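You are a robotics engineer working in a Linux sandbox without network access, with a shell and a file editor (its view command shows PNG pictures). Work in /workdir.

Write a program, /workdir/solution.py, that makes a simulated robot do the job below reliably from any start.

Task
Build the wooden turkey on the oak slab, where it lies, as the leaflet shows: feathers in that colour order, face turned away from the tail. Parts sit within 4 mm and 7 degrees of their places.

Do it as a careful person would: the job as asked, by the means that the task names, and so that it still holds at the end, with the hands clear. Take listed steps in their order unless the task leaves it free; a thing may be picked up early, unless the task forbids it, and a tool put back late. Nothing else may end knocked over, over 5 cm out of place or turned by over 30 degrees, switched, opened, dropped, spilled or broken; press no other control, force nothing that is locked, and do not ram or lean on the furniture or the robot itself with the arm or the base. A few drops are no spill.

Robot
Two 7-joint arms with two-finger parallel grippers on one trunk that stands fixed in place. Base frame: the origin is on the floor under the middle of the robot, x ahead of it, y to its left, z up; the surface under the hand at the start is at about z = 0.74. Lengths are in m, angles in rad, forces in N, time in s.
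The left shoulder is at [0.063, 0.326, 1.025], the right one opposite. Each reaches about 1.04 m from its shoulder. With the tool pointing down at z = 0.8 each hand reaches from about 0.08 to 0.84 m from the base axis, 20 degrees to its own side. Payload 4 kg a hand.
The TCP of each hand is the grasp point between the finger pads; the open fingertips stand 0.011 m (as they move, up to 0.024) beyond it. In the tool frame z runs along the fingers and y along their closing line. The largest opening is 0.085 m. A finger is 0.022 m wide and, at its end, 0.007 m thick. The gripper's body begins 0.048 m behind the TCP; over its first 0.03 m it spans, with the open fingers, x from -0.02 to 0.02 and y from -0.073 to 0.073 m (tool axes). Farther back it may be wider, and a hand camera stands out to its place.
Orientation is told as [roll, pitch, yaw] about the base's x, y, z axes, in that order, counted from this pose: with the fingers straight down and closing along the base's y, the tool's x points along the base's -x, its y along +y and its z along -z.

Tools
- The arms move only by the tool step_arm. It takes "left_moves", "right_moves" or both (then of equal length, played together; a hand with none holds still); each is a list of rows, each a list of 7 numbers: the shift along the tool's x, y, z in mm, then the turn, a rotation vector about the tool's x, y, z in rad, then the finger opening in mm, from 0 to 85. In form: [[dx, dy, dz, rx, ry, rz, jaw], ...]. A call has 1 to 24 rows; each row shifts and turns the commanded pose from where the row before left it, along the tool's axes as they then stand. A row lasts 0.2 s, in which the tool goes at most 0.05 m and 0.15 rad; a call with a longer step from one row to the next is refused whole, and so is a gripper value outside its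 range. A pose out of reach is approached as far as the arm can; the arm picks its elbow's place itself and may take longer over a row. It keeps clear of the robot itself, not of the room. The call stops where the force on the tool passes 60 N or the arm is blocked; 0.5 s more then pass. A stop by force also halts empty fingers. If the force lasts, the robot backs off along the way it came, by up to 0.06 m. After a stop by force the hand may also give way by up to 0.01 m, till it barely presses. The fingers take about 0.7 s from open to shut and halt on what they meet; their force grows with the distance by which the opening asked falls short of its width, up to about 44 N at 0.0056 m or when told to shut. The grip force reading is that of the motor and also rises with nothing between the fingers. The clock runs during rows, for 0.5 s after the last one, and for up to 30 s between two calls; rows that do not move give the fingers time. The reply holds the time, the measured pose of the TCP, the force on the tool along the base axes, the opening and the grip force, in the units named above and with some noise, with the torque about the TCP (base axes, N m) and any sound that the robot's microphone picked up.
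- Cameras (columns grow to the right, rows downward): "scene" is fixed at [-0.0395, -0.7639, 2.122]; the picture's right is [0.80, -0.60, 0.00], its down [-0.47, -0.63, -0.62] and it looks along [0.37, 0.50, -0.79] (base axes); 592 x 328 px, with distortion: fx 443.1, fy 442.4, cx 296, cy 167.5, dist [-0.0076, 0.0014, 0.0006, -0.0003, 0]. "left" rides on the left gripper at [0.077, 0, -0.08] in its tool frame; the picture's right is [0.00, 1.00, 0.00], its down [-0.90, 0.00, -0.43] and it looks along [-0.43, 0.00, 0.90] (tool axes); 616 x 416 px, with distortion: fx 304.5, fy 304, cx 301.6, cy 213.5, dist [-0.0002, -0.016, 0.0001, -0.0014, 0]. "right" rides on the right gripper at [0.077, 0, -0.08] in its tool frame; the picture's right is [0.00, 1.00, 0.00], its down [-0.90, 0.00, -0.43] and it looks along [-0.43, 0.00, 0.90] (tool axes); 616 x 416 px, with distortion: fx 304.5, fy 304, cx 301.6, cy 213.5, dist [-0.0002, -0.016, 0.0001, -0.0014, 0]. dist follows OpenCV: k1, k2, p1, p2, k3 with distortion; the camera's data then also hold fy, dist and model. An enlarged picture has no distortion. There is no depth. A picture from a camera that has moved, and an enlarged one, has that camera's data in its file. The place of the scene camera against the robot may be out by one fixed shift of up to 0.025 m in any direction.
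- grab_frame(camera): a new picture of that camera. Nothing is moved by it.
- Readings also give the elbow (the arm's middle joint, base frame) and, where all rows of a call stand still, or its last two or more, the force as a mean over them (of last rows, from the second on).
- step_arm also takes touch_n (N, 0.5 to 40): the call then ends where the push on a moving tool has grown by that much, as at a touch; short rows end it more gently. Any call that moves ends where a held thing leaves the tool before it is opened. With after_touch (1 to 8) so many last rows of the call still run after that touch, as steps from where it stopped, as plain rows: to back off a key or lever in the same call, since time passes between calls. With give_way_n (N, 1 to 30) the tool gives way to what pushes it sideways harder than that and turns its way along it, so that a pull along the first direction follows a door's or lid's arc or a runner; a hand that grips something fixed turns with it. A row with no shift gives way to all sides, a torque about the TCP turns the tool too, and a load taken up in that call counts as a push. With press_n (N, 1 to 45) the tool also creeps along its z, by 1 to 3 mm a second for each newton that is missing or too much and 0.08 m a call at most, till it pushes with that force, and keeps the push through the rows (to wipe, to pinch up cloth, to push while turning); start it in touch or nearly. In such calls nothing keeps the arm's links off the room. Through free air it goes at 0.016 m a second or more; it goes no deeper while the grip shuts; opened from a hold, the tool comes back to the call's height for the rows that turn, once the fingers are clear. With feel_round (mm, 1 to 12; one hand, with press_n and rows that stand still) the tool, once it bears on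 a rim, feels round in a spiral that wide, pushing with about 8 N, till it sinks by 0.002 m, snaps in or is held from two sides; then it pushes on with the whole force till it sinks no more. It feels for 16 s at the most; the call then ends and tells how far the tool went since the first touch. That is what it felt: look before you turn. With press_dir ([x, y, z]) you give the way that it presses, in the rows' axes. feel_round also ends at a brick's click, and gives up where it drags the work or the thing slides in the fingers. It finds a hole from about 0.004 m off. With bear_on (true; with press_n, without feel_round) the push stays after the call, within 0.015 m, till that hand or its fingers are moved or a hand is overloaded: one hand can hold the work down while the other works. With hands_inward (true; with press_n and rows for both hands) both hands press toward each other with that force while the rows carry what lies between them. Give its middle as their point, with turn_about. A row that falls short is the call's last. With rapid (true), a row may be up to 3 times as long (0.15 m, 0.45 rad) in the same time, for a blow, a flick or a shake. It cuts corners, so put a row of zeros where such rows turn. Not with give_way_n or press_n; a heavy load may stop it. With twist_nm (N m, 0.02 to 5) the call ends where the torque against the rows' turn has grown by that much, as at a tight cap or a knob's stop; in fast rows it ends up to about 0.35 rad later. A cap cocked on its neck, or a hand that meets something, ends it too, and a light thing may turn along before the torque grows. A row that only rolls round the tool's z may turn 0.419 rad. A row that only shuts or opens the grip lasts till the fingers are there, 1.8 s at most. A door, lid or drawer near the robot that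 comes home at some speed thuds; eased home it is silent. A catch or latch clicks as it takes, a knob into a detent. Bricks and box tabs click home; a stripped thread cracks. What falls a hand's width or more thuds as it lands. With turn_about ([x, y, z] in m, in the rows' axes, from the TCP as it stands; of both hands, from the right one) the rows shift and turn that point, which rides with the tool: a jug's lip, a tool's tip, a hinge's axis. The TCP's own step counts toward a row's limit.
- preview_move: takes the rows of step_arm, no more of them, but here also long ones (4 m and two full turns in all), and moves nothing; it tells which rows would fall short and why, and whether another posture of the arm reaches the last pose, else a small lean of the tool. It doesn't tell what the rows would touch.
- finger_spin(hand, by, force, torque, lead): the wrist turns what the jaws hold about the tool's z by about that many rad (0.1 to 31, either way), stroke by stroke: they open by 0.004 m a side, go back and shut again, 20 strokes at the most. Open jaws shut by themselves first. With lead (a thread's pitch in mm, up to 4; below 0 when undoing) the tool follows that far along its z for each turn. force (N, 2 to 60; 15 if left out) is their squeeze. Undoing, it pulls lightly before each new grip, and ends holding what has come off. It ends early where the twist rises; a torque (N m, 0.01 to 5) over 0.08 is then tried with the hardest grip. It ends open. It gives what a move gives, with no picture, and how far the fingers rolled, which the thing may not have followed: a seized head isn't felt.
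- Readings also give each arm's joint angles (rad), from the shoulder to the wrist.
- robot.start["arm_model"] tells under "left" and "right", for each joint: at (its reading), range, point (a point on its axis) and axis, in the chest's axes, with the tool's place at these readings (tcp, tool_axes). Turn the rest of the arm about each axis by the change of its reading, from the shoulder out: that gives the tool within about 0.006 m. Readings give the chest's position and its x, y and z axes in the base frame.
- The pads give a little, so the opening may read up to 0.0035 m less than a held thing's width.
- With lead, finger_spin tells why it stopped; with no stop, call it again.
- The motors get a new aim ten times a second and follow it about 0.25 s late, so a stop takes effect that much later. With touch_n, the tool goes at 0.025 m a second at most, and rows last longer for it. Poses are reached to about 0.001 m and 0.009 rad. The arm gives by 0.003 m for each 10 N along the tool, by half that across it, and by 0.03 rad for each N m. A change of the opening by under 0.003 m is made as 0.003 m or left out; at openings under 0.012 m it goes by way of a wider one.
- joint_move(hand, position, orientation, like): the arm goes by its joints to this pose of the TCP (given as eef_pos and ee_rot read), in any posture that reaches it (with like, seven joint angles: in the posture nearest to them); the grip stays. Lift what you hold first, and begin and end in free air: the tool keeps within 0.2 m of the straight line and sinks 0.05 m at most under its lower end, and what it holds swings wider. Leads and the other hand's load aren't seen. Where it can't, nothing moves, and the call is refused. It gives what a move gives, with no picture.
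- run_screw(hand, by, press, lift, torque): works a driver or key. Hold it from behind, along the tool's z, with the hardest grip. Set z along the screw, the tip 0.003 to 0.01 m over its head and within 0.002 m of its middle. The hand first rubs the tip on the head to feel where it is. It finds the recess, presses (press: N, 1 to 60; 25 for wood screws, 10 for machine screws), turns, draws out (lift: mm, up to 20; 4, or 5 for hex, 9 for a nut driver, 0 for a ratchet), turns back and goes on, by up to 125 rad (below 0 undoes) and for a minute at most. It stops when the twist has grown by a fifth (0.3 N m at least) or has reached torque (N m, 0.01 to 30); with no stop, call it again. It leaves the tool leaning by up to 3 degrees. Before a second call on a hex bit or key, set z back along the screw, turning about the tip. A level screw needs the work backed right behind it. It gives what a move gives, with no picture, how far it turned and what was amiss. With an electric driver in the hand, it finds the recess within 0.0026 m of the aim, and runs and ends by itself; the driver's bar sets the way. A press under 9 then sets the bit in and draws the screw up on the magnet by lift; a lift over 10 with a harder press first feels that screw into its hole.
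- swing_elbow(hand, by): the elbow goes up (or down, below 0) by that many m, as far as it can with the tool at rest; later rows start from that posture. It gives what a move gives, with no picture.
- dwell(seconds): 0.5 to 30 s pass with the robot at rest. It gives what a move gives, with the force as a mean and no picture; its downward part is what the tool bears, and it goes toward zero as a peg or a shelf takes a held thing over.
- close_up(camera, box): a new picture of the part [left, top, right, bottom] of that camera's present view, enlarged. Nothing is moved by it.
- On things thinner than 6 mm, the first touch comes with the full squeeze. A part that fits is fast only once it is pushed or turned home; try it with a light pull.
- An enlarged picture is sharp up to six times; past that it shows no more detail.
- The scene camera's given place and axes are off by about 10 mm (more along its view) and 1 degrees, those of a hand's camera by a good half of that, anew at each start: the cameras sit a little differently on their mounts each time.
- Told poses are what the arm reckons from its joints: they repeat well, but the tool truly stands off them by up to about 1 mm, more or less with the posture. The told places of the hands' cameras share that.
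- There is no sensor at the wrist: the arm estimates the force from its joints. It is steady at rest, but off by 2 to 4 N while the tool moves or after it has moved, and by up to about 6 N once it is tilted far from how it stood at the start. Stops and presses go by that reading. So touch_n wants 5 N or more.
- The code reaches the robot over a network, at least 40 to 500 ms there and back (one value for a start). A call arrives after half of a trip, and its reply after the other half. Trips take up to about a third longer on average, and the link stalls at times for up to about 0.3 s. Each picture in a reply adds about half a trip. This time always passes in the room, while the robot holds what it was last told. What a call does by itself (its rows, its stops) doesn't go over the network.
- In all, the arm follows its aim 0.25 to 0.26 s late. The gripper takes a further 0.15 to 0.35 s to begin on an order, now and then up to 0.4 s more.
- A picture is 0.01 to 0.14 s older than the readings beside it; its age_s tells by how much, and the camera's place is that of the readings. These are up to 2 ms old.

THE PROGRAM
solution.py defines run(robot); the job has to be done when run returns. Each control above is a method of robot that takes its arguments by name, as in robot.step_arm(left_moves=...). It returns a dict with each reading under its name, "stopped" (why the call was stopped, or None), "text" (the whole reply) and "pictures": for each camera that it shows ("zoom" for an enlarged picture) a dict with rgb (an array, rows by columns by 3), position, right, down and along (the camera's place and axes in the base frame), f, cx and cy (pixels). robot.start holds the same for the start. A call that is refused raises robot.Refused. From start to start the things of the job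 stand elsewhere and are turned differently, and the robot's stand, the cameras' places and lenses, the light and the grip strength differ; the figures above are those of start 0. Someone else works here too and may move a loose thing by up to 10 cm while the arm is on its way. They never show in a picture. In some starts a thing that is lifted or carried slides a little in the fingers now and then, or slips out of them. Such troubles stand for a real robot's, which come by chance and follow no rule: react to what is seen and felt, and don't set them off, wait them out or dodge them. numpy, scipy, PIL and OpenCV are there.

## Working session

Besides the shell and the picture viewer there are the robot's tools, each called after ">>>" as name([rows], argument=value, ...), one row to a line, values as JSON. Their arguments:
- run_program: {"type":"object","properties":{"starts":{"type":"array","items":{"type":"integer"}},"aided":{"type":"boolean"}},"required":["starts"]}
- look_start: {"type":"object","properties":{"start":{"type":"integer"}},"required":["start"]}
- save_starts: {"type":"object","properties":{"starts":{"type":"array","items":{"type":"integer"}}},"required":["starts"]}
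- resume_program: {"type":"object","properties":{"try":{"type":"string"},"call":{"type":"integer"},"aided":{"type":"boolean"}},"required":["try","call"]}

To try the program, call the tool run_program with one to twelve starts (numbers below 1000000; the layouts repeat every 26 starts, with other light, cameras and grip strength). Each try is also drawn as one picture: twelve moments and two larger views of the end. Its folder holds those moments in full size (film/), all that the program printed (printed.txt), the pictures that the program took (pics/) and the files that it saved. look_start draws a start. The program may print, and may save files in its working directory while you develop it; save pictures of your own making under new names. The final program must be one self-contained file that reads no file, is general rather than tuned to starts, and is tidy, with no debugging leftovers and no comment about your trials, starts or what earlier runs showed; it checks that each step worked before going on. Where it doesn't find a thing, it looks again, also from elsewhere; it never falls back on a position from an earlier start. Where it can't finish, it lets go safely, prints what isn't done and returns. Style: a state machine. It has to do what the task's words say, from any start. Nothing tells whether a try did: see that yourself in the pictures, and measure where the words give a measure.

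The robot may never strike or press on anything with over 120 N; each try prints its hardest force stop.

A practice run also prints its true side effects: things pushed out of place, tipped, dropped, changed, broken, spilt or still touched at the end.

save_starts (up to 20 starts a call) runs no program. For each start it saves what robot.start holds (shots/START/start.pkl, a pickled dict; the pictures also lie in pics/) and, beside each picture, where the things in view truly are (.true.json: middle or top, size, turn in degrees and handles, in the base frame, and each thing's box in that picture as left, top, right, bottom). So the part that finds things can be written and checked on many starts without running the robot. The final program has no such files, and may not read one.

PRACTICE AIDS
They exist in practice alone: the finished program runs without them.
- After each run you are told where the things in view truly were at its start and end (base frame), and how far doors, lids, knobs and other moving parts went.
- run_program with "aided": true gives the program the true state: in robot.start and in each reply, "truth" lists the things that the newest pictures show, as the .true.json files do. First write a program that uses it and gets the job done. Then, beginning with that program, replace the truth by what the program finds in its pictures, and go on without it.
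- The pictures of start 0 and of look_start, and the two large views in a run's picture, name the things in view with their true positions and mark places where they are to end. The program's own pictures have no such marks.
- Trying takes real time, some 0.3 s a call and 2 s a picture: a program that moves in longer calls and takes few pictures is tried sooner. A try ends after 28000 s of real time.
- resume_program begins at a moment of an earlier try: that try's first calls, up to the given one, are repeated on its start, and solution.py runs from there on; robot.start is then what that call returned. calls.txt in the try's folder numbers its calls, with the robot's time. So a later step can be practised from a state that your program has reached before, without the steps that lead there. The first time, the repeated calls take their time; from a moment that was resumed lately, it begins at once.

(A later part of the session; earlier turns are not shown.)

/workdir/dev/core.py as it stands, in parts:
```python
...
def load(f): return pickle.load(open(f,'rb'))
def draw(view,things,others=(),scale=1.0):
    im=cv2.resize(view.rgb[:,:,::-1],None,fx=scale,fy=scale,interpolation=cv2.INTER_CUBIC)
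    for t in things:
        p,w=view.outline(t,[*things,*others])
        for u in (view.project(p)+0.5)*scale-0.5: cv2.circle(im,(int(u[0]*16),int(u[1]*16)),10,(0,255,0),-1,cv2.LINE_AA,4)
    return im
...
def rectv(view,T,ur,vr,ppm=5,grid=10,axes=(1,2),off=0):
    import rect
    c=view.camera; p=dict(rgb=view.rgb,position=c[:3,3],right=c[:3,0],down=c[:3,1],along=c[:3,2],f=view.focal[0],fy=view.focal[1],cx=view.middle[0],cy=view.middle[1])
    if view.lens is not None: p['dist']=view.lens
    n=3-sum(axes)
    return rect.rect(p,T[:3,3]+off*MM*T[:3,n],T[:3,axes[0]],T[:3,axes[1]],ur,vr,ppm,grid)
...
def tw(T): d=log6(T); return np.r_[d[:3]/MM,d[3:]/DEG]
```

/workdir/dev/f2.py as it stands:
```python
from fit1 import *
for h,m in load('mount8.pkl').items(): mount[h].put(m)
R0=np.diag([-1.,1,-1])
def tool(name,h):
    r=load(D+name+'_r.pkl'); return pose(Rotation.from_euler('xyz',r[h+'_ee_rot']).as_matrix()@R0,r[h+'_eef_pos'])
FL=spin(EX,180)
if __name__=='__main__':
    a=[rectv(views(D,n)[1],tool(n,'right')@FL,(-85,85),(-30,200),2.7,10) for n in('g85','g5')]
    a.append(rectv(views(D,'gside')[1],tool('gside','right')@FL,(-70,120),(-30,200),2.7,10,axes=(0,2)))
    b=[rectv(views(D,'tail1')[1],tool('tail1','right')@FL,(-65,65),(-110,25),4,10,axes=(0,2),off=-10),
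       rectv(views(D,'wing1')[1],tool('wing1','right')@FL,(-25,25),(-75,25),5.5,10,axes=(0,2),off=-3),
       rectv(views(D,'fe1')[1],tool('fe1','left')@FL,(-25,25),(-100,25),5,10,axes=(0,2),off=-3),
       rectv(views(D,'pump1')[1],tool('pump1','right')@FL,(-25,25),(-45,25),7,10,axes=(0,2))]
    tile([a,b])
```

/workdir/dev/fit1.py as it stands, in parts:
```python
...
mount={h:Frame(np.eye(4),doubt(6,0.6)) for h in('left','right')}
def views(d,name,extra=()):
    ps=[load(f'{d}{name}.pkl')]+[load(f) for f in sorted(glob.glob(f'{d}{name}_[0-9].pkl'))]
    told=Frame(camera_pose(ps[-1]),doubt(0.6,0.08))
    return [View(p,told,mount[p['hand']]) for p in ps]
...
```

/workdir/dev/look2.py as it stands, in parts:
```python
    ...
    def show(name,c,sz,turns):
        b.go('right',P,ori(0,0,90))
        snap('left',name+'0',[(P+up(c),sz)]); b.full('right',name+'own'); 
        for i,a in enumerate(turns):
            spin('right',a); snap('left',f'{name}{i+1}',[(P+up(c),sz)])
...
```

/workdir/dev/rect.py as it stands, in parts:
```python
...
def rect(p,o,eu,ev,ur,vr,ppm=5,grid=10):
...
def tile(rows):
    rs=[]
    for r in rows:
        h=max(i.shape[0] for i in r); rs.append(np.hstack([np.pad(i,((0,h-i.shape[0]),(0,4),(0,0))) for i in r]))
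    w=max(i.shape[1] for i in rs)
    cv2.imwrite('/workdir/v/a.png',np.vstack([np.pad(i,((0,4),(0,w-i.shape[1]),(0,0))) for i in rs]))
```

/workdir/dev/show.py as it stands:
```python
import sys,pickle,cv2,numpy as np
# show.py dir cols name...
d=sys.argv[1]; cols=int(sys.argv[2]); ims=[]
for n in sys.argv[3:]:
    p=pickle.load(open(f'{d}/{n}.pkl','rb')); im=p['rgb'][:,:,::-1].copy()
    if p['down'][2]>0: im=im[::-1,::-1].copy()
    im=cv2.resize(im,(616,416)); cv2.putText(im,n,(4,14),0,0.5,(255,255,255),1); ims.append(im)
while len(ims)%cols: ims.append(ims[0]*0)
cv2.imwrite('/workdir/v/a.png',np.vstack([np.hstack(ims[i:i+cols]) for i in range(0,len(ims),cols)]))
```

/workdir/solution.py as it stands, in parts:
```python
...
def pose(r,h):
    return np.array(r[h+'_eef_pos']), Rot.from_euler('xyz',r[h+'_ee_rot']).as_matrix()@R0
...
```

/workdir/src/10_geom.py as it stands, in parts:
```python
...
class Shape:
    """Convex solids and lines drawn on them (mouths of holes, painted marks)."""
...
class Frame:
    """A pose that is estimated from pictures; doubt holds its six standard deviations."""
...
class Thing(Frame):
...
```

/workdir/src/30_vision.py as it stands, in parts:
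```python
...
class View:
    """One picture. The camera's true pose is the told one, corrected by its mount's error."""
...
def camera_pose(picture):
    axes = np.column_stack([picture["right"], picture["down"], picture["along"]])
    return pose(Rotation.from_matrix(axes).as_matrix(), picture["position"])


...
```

View /workdir/v/a.png

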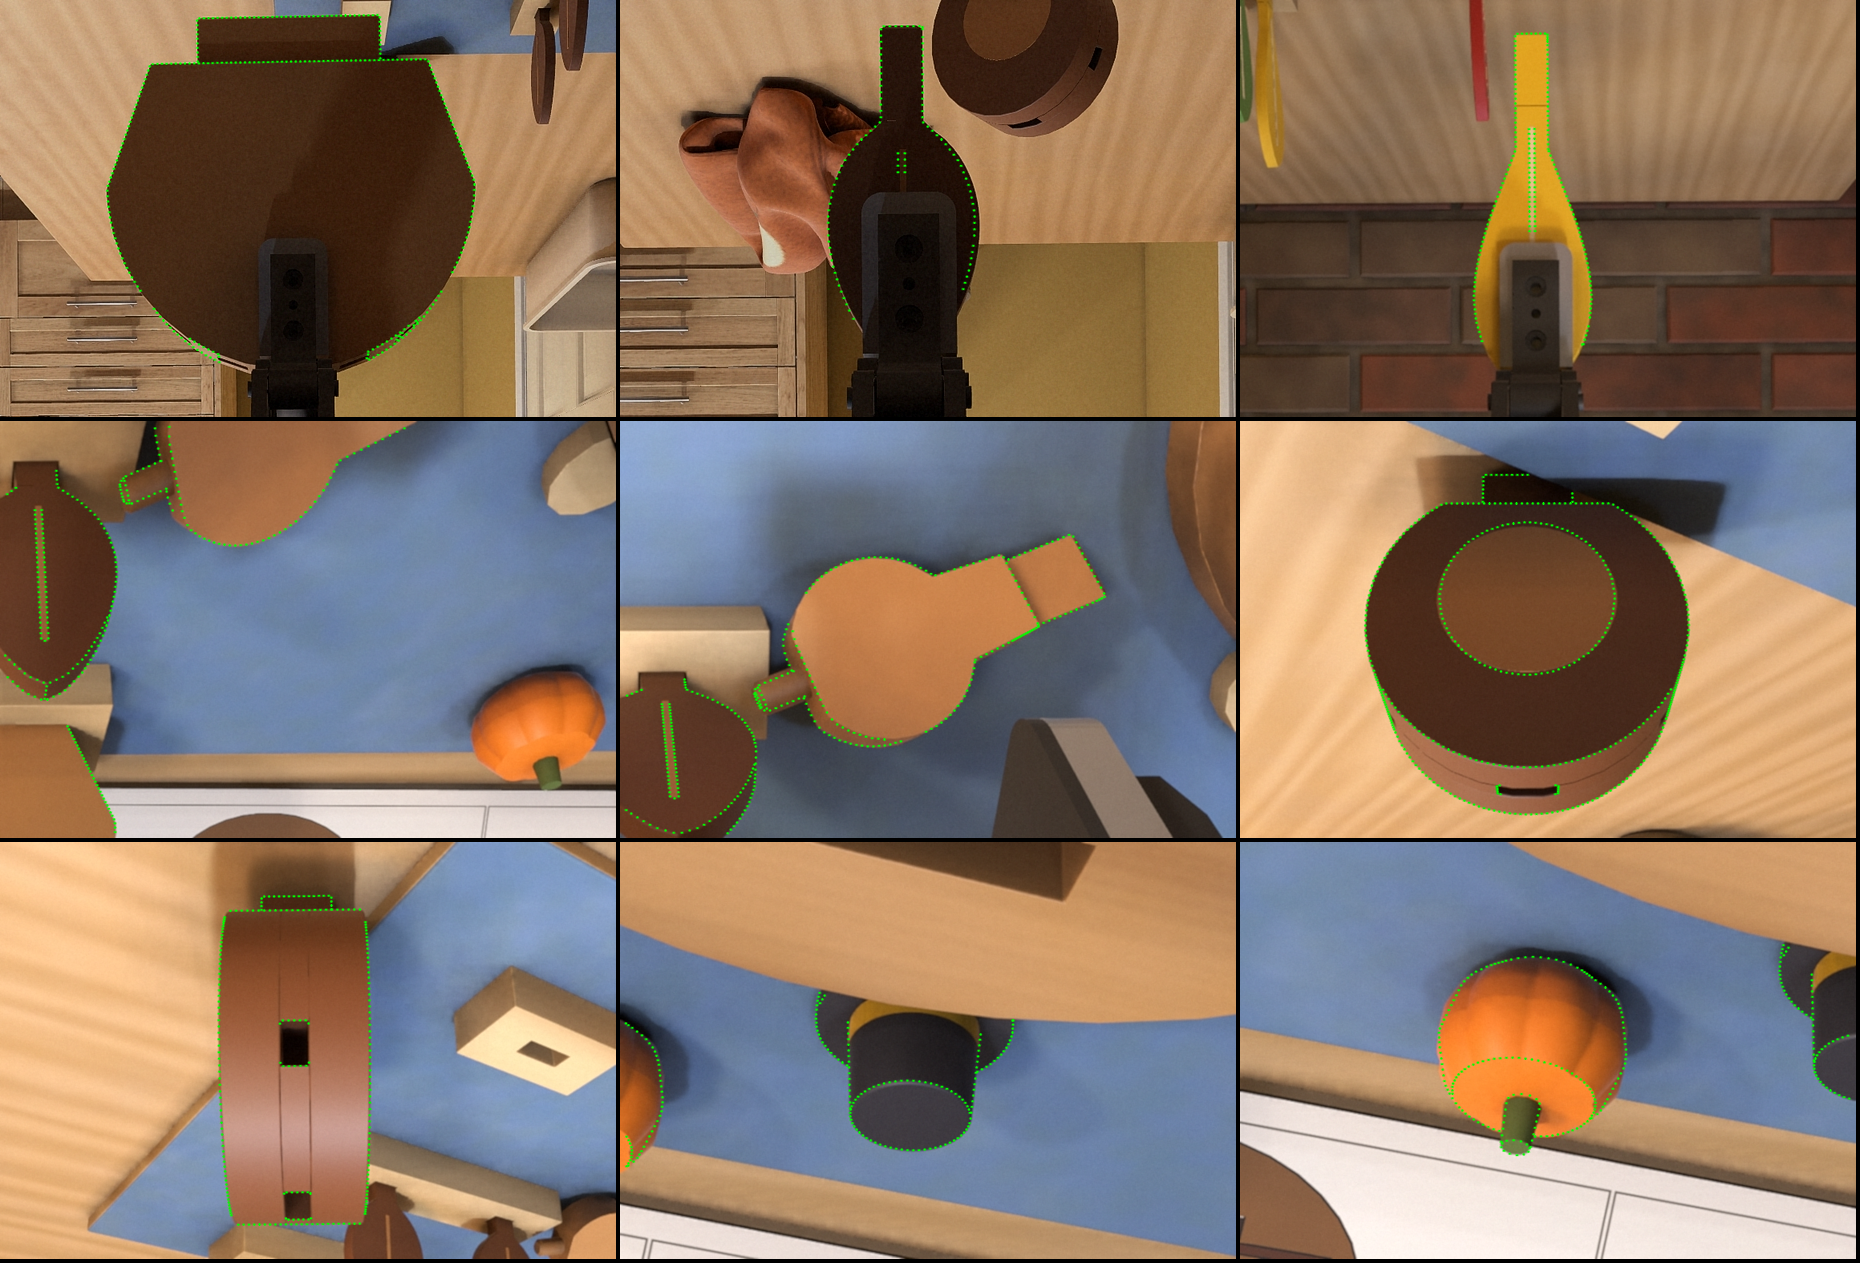

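```bash
cd /workdir
cd dev; cat > col.py <<'E'
from core import *
import json,collections
R=collections.defaultdict(list)
def feat(c): c=np.asarray(c,float)+8; return np.stack([np.log(c[...,0]/c[...,1]),np.log(c[...,1]/c[...,2]),np.log(c.sum(-1)/3)],-1)
for s in range(26):
    d=load(f'../shots/{s}/start.pkl')
    for c in ('left','right'):
        p=d['pictures'][c]; T=json.load(open(f'../shots/{s}/pics/000_{c}.true.json'))['things']; im=p['rgb']; F=feat(cv2.blur(im,(3,3)))
        blue=(F[...,0]+F[...,1]<-0.2)&(im.sum(2)>150)
        if blue.sum()<3000: continue
        ref=np.median(F[blue],0); R['blue'].append(ref)
        tab=F[:100].reshape(-1,3)-ref; tab=tab[tab[:,2]>-0.5]; R['table10'].append(np.percentile(tab,10,0)); R['table50'].append(np.median(tab,0)); R['table90'].append(np.percentile(tab,90,0))
        for t in T:
            if 'box' not in t or t['name'] in('turkey board',): continue
            l,u,r,b=t['box']; 
            if l<0 or r>615 or b>415 or b-u<18 or r-l<18: continue
            cx,cy=(l+r)//2,(u+b)//2; h=max(3,min(r-l,b-u)//5); f=np.median(F[cy-h:cy+h+1,cx-h:cx+h+1].reshape(-1,3),0)-ref
            if f[0]+f[1]>0.3 or 'hat' in t['name'] or 'green' in t['name']: R[t['name']].append(f)
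for k,v in R.items():
    v=np.array(v); print(k.ljust(16),len(v),'med',np.median(v,0),'lo',np.percentile(v,8,0),'hi',np.percentile(v,92,0))
E
python3 col.py; cat > f3.py <<'E'
from f2 import *
S=pose(at=(0.59,-0.025,0.748))
a=rectv(views(D,'cR3')[0],S,(-160,160),(-120,220),2,20,axes=(1,0),off=12)
v=views(D,'own85')[0] if 0 else View(load(D+'own85.pkl'),Frame(camera_pose(load(D+'own85.pkl'))),mount['right'])
T=tool('g85','right')
ims=[]
for n,t in(('own85','g85'),('own36','g36')):
    p=load(D+n+'.pkl'); v=View(p,Frame(camera_pose(p)),mount['right']); T=tool(t,'right'); w=load(D+t+'_r.pkl')['right_opening']*1000
    tip=11+np.sqrt(57.15**2-(37.6-(85-w)/2)**2)-43
    sh=Shape([box(22,(s*w/2,s*(w/2+6.5)),(tip-37.5,tip)) for s in(1,-1)])
    ims.append(draw(v,[Thing(sh,T)],scale=1.8)[400:])
tile([[a,np.vstack(ims)]])
print(tw(inv(T)@camera_pose(p)),tw(inv(T)@v.camera))
E
python3 f3.py
```

```text
blue             52 med [-0.14 -0.19  4.67] lo [-0.18 -0.22  4.53] hi [-0.12 -0.15  4.84]
table10          52 med [0.33 0.41 0.11] lo [ 0.3   0.37 -0.13] hi [0.36 0.46 0.28]
table50          52 med [0.36 0.46 0.32] lo [0.33 0.43 0.24] hi [0.4  0.48 0.47]
table90          52 med [0.41 0.51 0.44] lo [0.38 0.49 0.33] hi [0.47 0.59 0.61]
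red feather      58 med [ 1.12  0.34 -0.49] lo [ 0.94  0.28 -0.75] hi [ 1.26  0.41 -0.36]
orange feather   70 med [ 0.79  0.92 -0.3 ] lo [ 0.74  0.78 -0.5 ] hi [ 0.84  1.04 -0.17]
yellow feather   47 med [ 0.43  1.27 -0.05] lo [ 0.4   1.11 -0.25] hi [0.49 1.36 0.05]
green feather    25 med [-0.05  0.82 -0.48] lo [-0.08  0.77 -0.55] hi [-0.02  0.85 -0.4 ]
turkey head      29 med [0.52 0.66 0.05] lo [ 0.48  0.56 -0.3 ] hi [0.58 0.72 0.22]
turkey hat       28 med [ 0.23  0.14 -1.13] lo [ 0.21  0.11 -1.29] hi [ 0.27  0.21 -0.99]
wooden pumpkin   32 med [0.8  1.1  0.06] lo [ 0.73  0.96 -0.22] hi [0.85 1.17 0.13]
oak slab         44 med [ 0.49  0.58 -0.12] lo [ 0.44  0.52 -0.41] hi [0.57 0.67 0.06]
tail holder      26 med [ 0.56  0.71 -0.12] lo [ 0.55  0.69 -0.23] hi [ 0.59  0.73 -0.02]
turkey body      23 med [ 0.54  0.45 -0.22] lo [ 0.45  0.34 -0.77] hi [0.62 0.66 0.18]
turkey wing      52 med [ 0.62  0.58 -0.61] lo [ 0.6   0.55 -0.71] hi [ 0.64  0.64 -0.51]
[ 76.11   1.31 -79.3  -19.96 -19.95  88.45] [ 75.88   5.6  -75.76 -19.81 -19.92  88.7 ]
numpy/_core/fromnumeric.py:3860: RuntimeWarning: Mean of empty slice.
  return _methods._mean(a, axis=axis, dtype=dtype,
numpy/_core/_methods.py:136: RuntimeWarning: invalid value encountered in divide
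  ret = um.true_divide(
```

View /workdir/v/a.png

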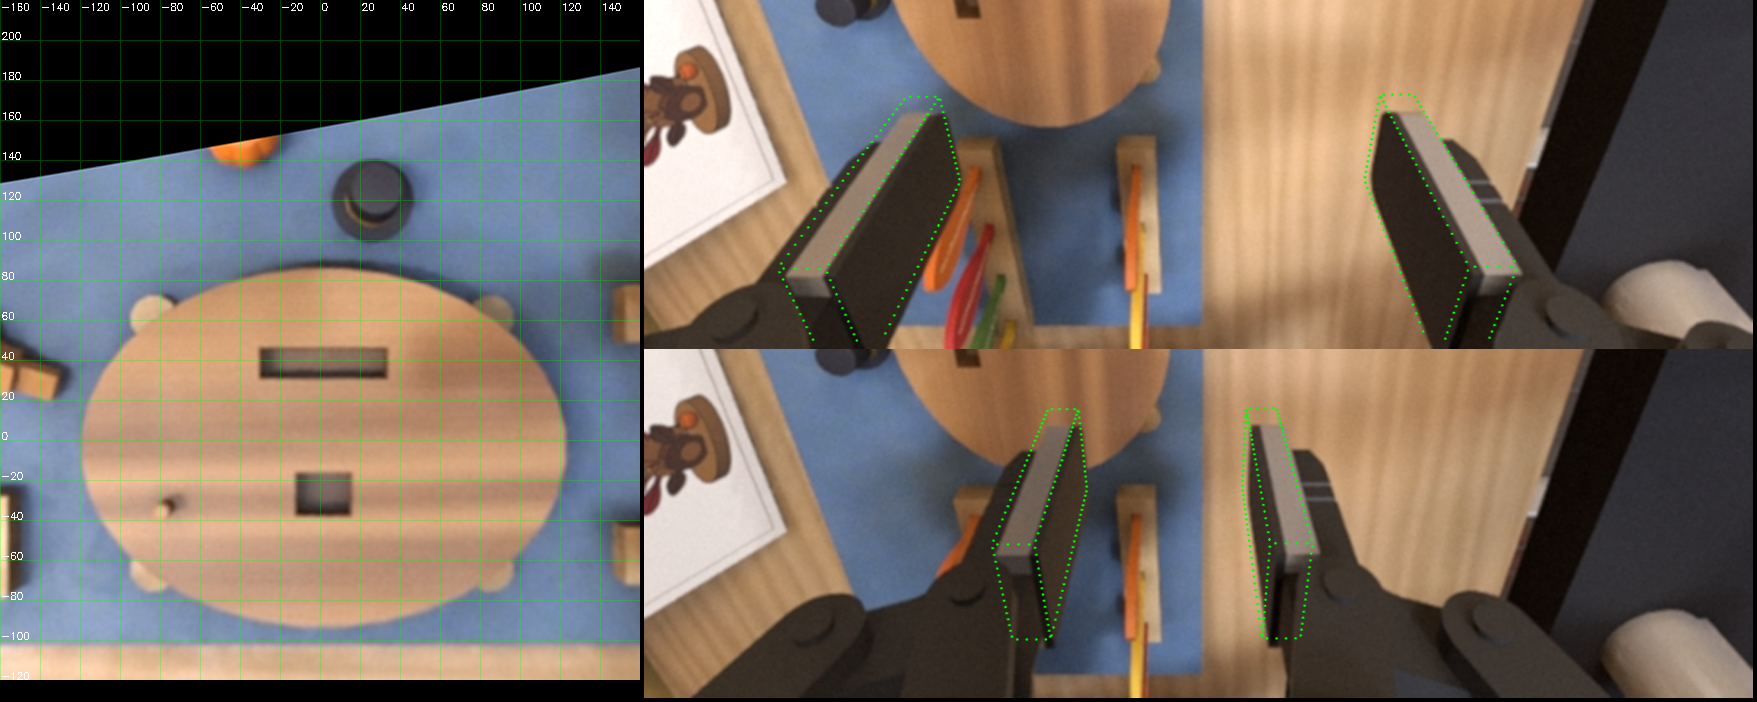

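```bash
cd /workdir && ls -la . src dev runs && cat src/00_head.py src/10_geom.py
```

```text
.:
total 56
drwxr-xr-x  9 agent agent 4096 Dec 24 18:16 .
drwxr-xr-x 22 root  root  4096 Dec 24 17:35 ..
drwxr-xr-x  2 agent agent 4096 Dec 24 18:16 dev
-rw-r--r--  1 agent agent  502 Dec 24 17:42 mont.py
drwxr-xr-x  2 agent agent 4096 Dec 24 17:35 pics
drwxr-xr-x  7 agent agent 4096 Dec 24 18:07 runs
drwxr-xr-x 28 agent agent 4096 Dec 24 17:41 shots
-rw-r--r--  1 agent agent 7942 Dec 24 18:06 solution.py
drwxr-xr-x  2 agent agent 4096 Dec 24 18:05 src
drwxr-xr-x  3 agent agent 4096 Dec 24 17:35 start0
-rw-r--r--  1 agent agent 1113 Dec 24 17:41 tab.py
drwxr-xr-x  2 agent agent 4096 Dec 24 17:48 v

dev:
total 76
drwxr-xr-x 2 agent agent 4096 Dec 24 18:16 .
drwxr-xr-x 9 agent agent 4096 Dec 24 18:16 ..
-rw-r--r-- 1 agent agent 1908 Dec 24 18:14 P.pkl
-rw-r--r-- 1 agent agent 4689 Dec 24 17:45 base0.py
-rw-r--r-- 1 agent agent 1327 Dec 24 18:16 col.py
-rw-r--r-- 1 agent agent 3895 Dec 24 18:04 core.py
-rw-r--r-- 1 agent agent  883 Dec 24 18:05 f2.py
-rw-r--r-- 1 agent agent  702 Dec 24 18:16 f3.py
-rw-r--r-- 1 agent agent 2484 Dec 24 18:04 fit1.py
-rw-r--r-- 1 agent agent 4392 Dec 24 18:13 fit2.py
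-rw-r--r-- 1 agent agent 1964 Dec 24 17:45 look1.py
-rw-r--r-- 1 agent agent 4504 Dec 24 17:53 look2.py
-rw-r--r-- 1 agent agent 3253 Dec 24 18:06 look3.py
-rw-r--r-- 1 agent agent  457 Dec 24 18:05 mount8.pkl
-rw-r--r-- 1 agent agent 1594 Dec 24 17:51 rect.py
-rw-r--r-- 1 agent agent  491 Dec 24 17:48 show.py

runs:
total 28
drwxr-xr-x 7 agent agent 4096 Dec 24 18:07 .
drwxr-xr-x 9 agent agent 4096 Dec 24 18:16 ..
drwxr-xr-x 3 agent agent 4096 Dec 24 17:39 002_start1
drwxr-xr-x 4 agent agent 4096 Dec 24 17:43 004_start2
drwxr-xr-x 4 agent agent 4096 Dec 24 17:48 005_start8
drwxr-xr-x 4 agent agent 4096 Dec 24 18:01 006_start8
drwxr-xr-x 4 agent agent 4096 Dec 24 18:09 007_start8

src:
total 28
drwxr-xr-x 2 agent agent 4096 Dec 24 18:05 .
drwxr-xr-x 9 agent agent 4096 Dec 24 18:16 ..
-rw-r--r-- 1 agent agent  234 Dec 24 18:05 00_head.py
-rw-r--r-- 1 agent agent 8163 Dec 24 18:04 10_geom.py
-rw-r--r-- 1 agent agent 7635 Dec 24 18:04 30_vision.py
from functools import cached_property, lru_cache
from itertools import product

import cv2
import numpy as np
from scipy.spatial import ConvexHull
from scipy.spatial.transform import Rotation

PIXEL_CENTRE = 0.5
EDGE_CONTRAST = 0.025
# ---------------------------------------------------------------- geometry

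MM = 1e-3
DEG = np.pi / 180
EX, EY, EZ = np.eye(3)


def rot(axis, degrees):
    return cv2.Rodrigues(np.asarray(axis, float) * degrees * DEG)[0]


def rotvec(matrix):
    return Rotation.from_matrix(matrix).as_rotvec()


def pose(turn=None, at=(0, 0, 0)):
    out = np.eye(4)
    if turn is not None:
        out[:3, :3] = turn
    out[:3, 3] = at
    return out


def shift(x=0.0, y=0.0, z=0.0):
    """A pure shift, given in mm."""
    return pose(at=(x * MM, y * MM, z * MM))


def spin(axis, degrees):
    return pose(rot(axis, degrees))


def inv(t):
    return pose(t[:3, :3].T, -t[:3, :3].T @ t[:3, 3])


def apply(t, points):
    return points @ t[:3, :3].T + t[:3, 3]


def exp6(step):
    return pose(cv2.Rodrigues(np.array(step[3:], float))[0], step[:3])


def log6(t):
    return np.r_[t[:3, 3], rotvec(t[:3, :3])]


def gap(a, b):
    """Distance (m) and angle (rad) between two poses."""
    d = log6(inv(a) @ b)
    return np.linalg.norm(d[:3]), np.linalg.norm(d[3:])


def between(a, b, share):
    return a @ exp6(share * log6(inv(a) @ b))


def unit(v):
    return v / np.maximum(np.linalg.norm(v, axis=-1, keepdims=True), 1e-12)


def spread(a, b, spacing):
    count = max(1, round(np.linalg.norm(b - a) / spacing))
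    return a + np.outer((np.arange(count) + 0.5) / count, b - a)


class Solid:
    """The convex hull of some points given in mm."""

    def __init__(self, points, tint=None):
        self.hull = ConvexHull(np.asarray(points, float) * MM)
        self.corners = self.hull.points[self.hull.vertices]
        self.planes = np.unique(self.hull.equations.round(6), axis=0)
        self.centre = (self.corners.min(0) + self.corners.max(0)) / 2
        self.radius = np.linalg.norm(self.corners - self.centre, axis=1).max()
        self.tint = tint

    def edges(self):
        hull, normals = self.hull, self.hull.equations[:, :3]
        for i, (triangle, others) in enumerate(zip(hull.simplices, hull.neighbors)):
            for k, j in enumerate(others):
                if j > i and normals[i] @ normals[j] < 1 - 1e-6:
                    a, b = hull.points[np.delete(triangle, k)]
                    yield a, b, normals[i], normals[j]

    def distance(self, points):
        """A lower bound of the distance to the solid, negative inside it."""
        return (points @ self.planes[:, :3].T + self.planes[:, 3]).max(-1)

    def span(self, origin, rays, shrink=0.0):
        """Where the rays from origin enter and leave, in ray lengths."""
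        room = -(self.planes[:, :3] @ origin + self.planes[:, 3]) - shrink
        slope = rays @ self.planes[:, :3].T
        slope[np.abs(slope) < 1e-12] = 1e-12
        reach = room / slope
        return np.where(slope < 0, reach, -np.inf).max(1), np.where(slope > 0, reach, np.inf).min(1)

    def skin(self, spacing):
        """Points all over the surface."""
        points = [self.corners]
        for a, b, c in self.hull.points[self.hull.simplices]:
            n = int(max(np.linalg.norm(b - a), np.linalg.norm(c - a), np.linalg.norm(c - b)) / spacing) + 1
            i, j = np.nonzero(np.add.outer(np.arange(n + 1), np.arange(n + 1)) <= n)
            points.append(a + np.outer(i / n, b - a) + np.outer(j / n, c - a))
        points = np.vstack(points)
        return points[np.unique(np.round(points / spacing), axis=0, return_index=True)[1]]


class Shape:
    """Convex solids and lines drawn on them (mouths of holes, painted marks)."""

    def __init__(self, solids, marks=(), spacing=1.5):
        self.solids, self.marks, self.spacing = solids, marks, spacing * MM
        self.corners = np.vstack([s.corners for s in solids])
        self.centre = (self.corners.min(0) + self.corners.max(0)) / 2
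        self.radius = np.linalg.norm(self.corners - self.centre, axis=1).max()

    @cached_property
    def samples(self):
        """Rows of: point on an edge, its direction, the normals of its two faces, and if it is sharp."""
        rows = []

        def add(a, b, first, second, sharp, others=()):
            points = spread(a, b, self.spacing)
            for other in others:
                points = points[other.distance(points) > 0.05 * MM]
            rest = np.r_[unit(b - a), first, second, sharp]
            rows.append(np.hstack([points, np.tile(rest, (len(points), 1))]))

        for solid in self.solids:
            others = [s for s in self.solids if s is not solid]
            for a, b, first, second in solid.edges():
                add(a, b, first, second, first @ second < 0.75, others)
        for line, normal in self.marks:
            line = np.asarray(line, float) * MM
            for a, b in zip(line[:-1], line[1:]):
                add(a, b, normal, normal, True)
        return np.vstack(rows)

    @cached_property
    def skin(self):
        return np.vstack([s.skin(max(5 * MM, min(s.radius / 8, 12 * MM))) for s in self.solids])

    def distance(self, points, limit=0.03):
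        """Distance of each point from the shape, cut off at limit."""
        out = np.full(len(points), limit)
        close = np.nonzero(((points - self.centre) ** 2).sum(1) < (self.radius + limit) ** 2)[0]
        for solid in self.solids if len(close) else ():
            near = close[((points[close] - solid.centre) ** 2).sum(1) < (solid.radius + limit) ** 2]
            if len(near):
                out[near] = np.minimum(out[near], solid.distance(points[near]))
        return out

    def hides(self, eye, points):
        """Which of the points cannot be seen from eye; all in the shape's axes."""
        rays = points - eye
        way = unit(rays)
        out = np.zeros(len(points), bool)
        for solid in self.solids:
            to = solid.centre - eye
            near = np.nonzero(~out & (to @ to - (way @ to) ** 2 < solid.radius ** 2))[0]
            if len(near):
                enter, leave = solid.span(eye, rays[near], 0.15 * MM)
                out[near] = (enter < np.minimum(leave, 1)) & (leave > 0)
        return out


def box(x, y, z, tint=None):
    """Each side is a range, or a size about zero."""
    sides = [s if np.ndim(s) else (-s / 2, s / 2) for s in (x, y, z)]
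    return Solid(list(product(*sides)), tint)


def plate(thickness, outline, tint=None):
    """An outline of (y, z) points, given for y >= 0 and mirrored, drawn out along x."""
    faces = thickness if np.ndim(thickness) else (-thickness / 2, thickness / 2)
    return Solid([(x, side * y, z) for x in faces for y, z in outline for side in (-1, 1)], tint)


def ring(a, b=None, count=24):
    angles = np.linspace(0, 2 * np.pi, count + 1)
    return np.c_[a * np.cos(angles), (b or a) * np.sin(angles)]


def turned(profile, at=(0, 0), count=24, tint=None):
    """A profile of (radius, z) points turned about the z axis."""
    return Solid([(at[0] + x, at[1] + y, z) for r, z in profile for x, y in ring(r, count=count)], tint)


def arc(radius, height, end, count):
    angles = np.linspace(0, end * DEG, count + 1)
    return list(zip(radius * np.sin(angles), height + radius * np.cos(angles)))


def mouth(frame, x, y):
    """The mark of a hole x by y mm that opens along the z axis of frame."""
    corners = np.array([(-x, -y, 0), (x, -y, 0), (x, y, 0), (-x, y, 0), (-x, -y, 0)]) / 2
    return apply(frame, corners * MM) / MM, frame[:3, 2]


def on_faces(thickness, line):
    """The marks of a line of (y, z) points painted on both faces of a plate."""
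    return [([(side * thickness / 2, y, z) for y, z in line], side * EX) for side in (-1, 1)]


class Frame:
    """A pose that is estimated from pictures; doubt holds its six standard deviations."""

    def __init__(self, where, doubt=None):
        self.put(where, doubt)

    def put(self, where, doubt=None):
        self.pose, self.guess = where.copy(), where.copy()
        self.doubt = None if doubt is None else np.asarray(doubt, float)


def doubt(mm, degrees):
    return np.r_[np.broadcast_to(mm, 3) * MM, np.broadcast_to(degrees, 3) * DEG]


class Thing(Frame):
    def __init__(self, shape, where, doubt=None):
        super().__init__(where, doubt)
        self.shape = shape
```

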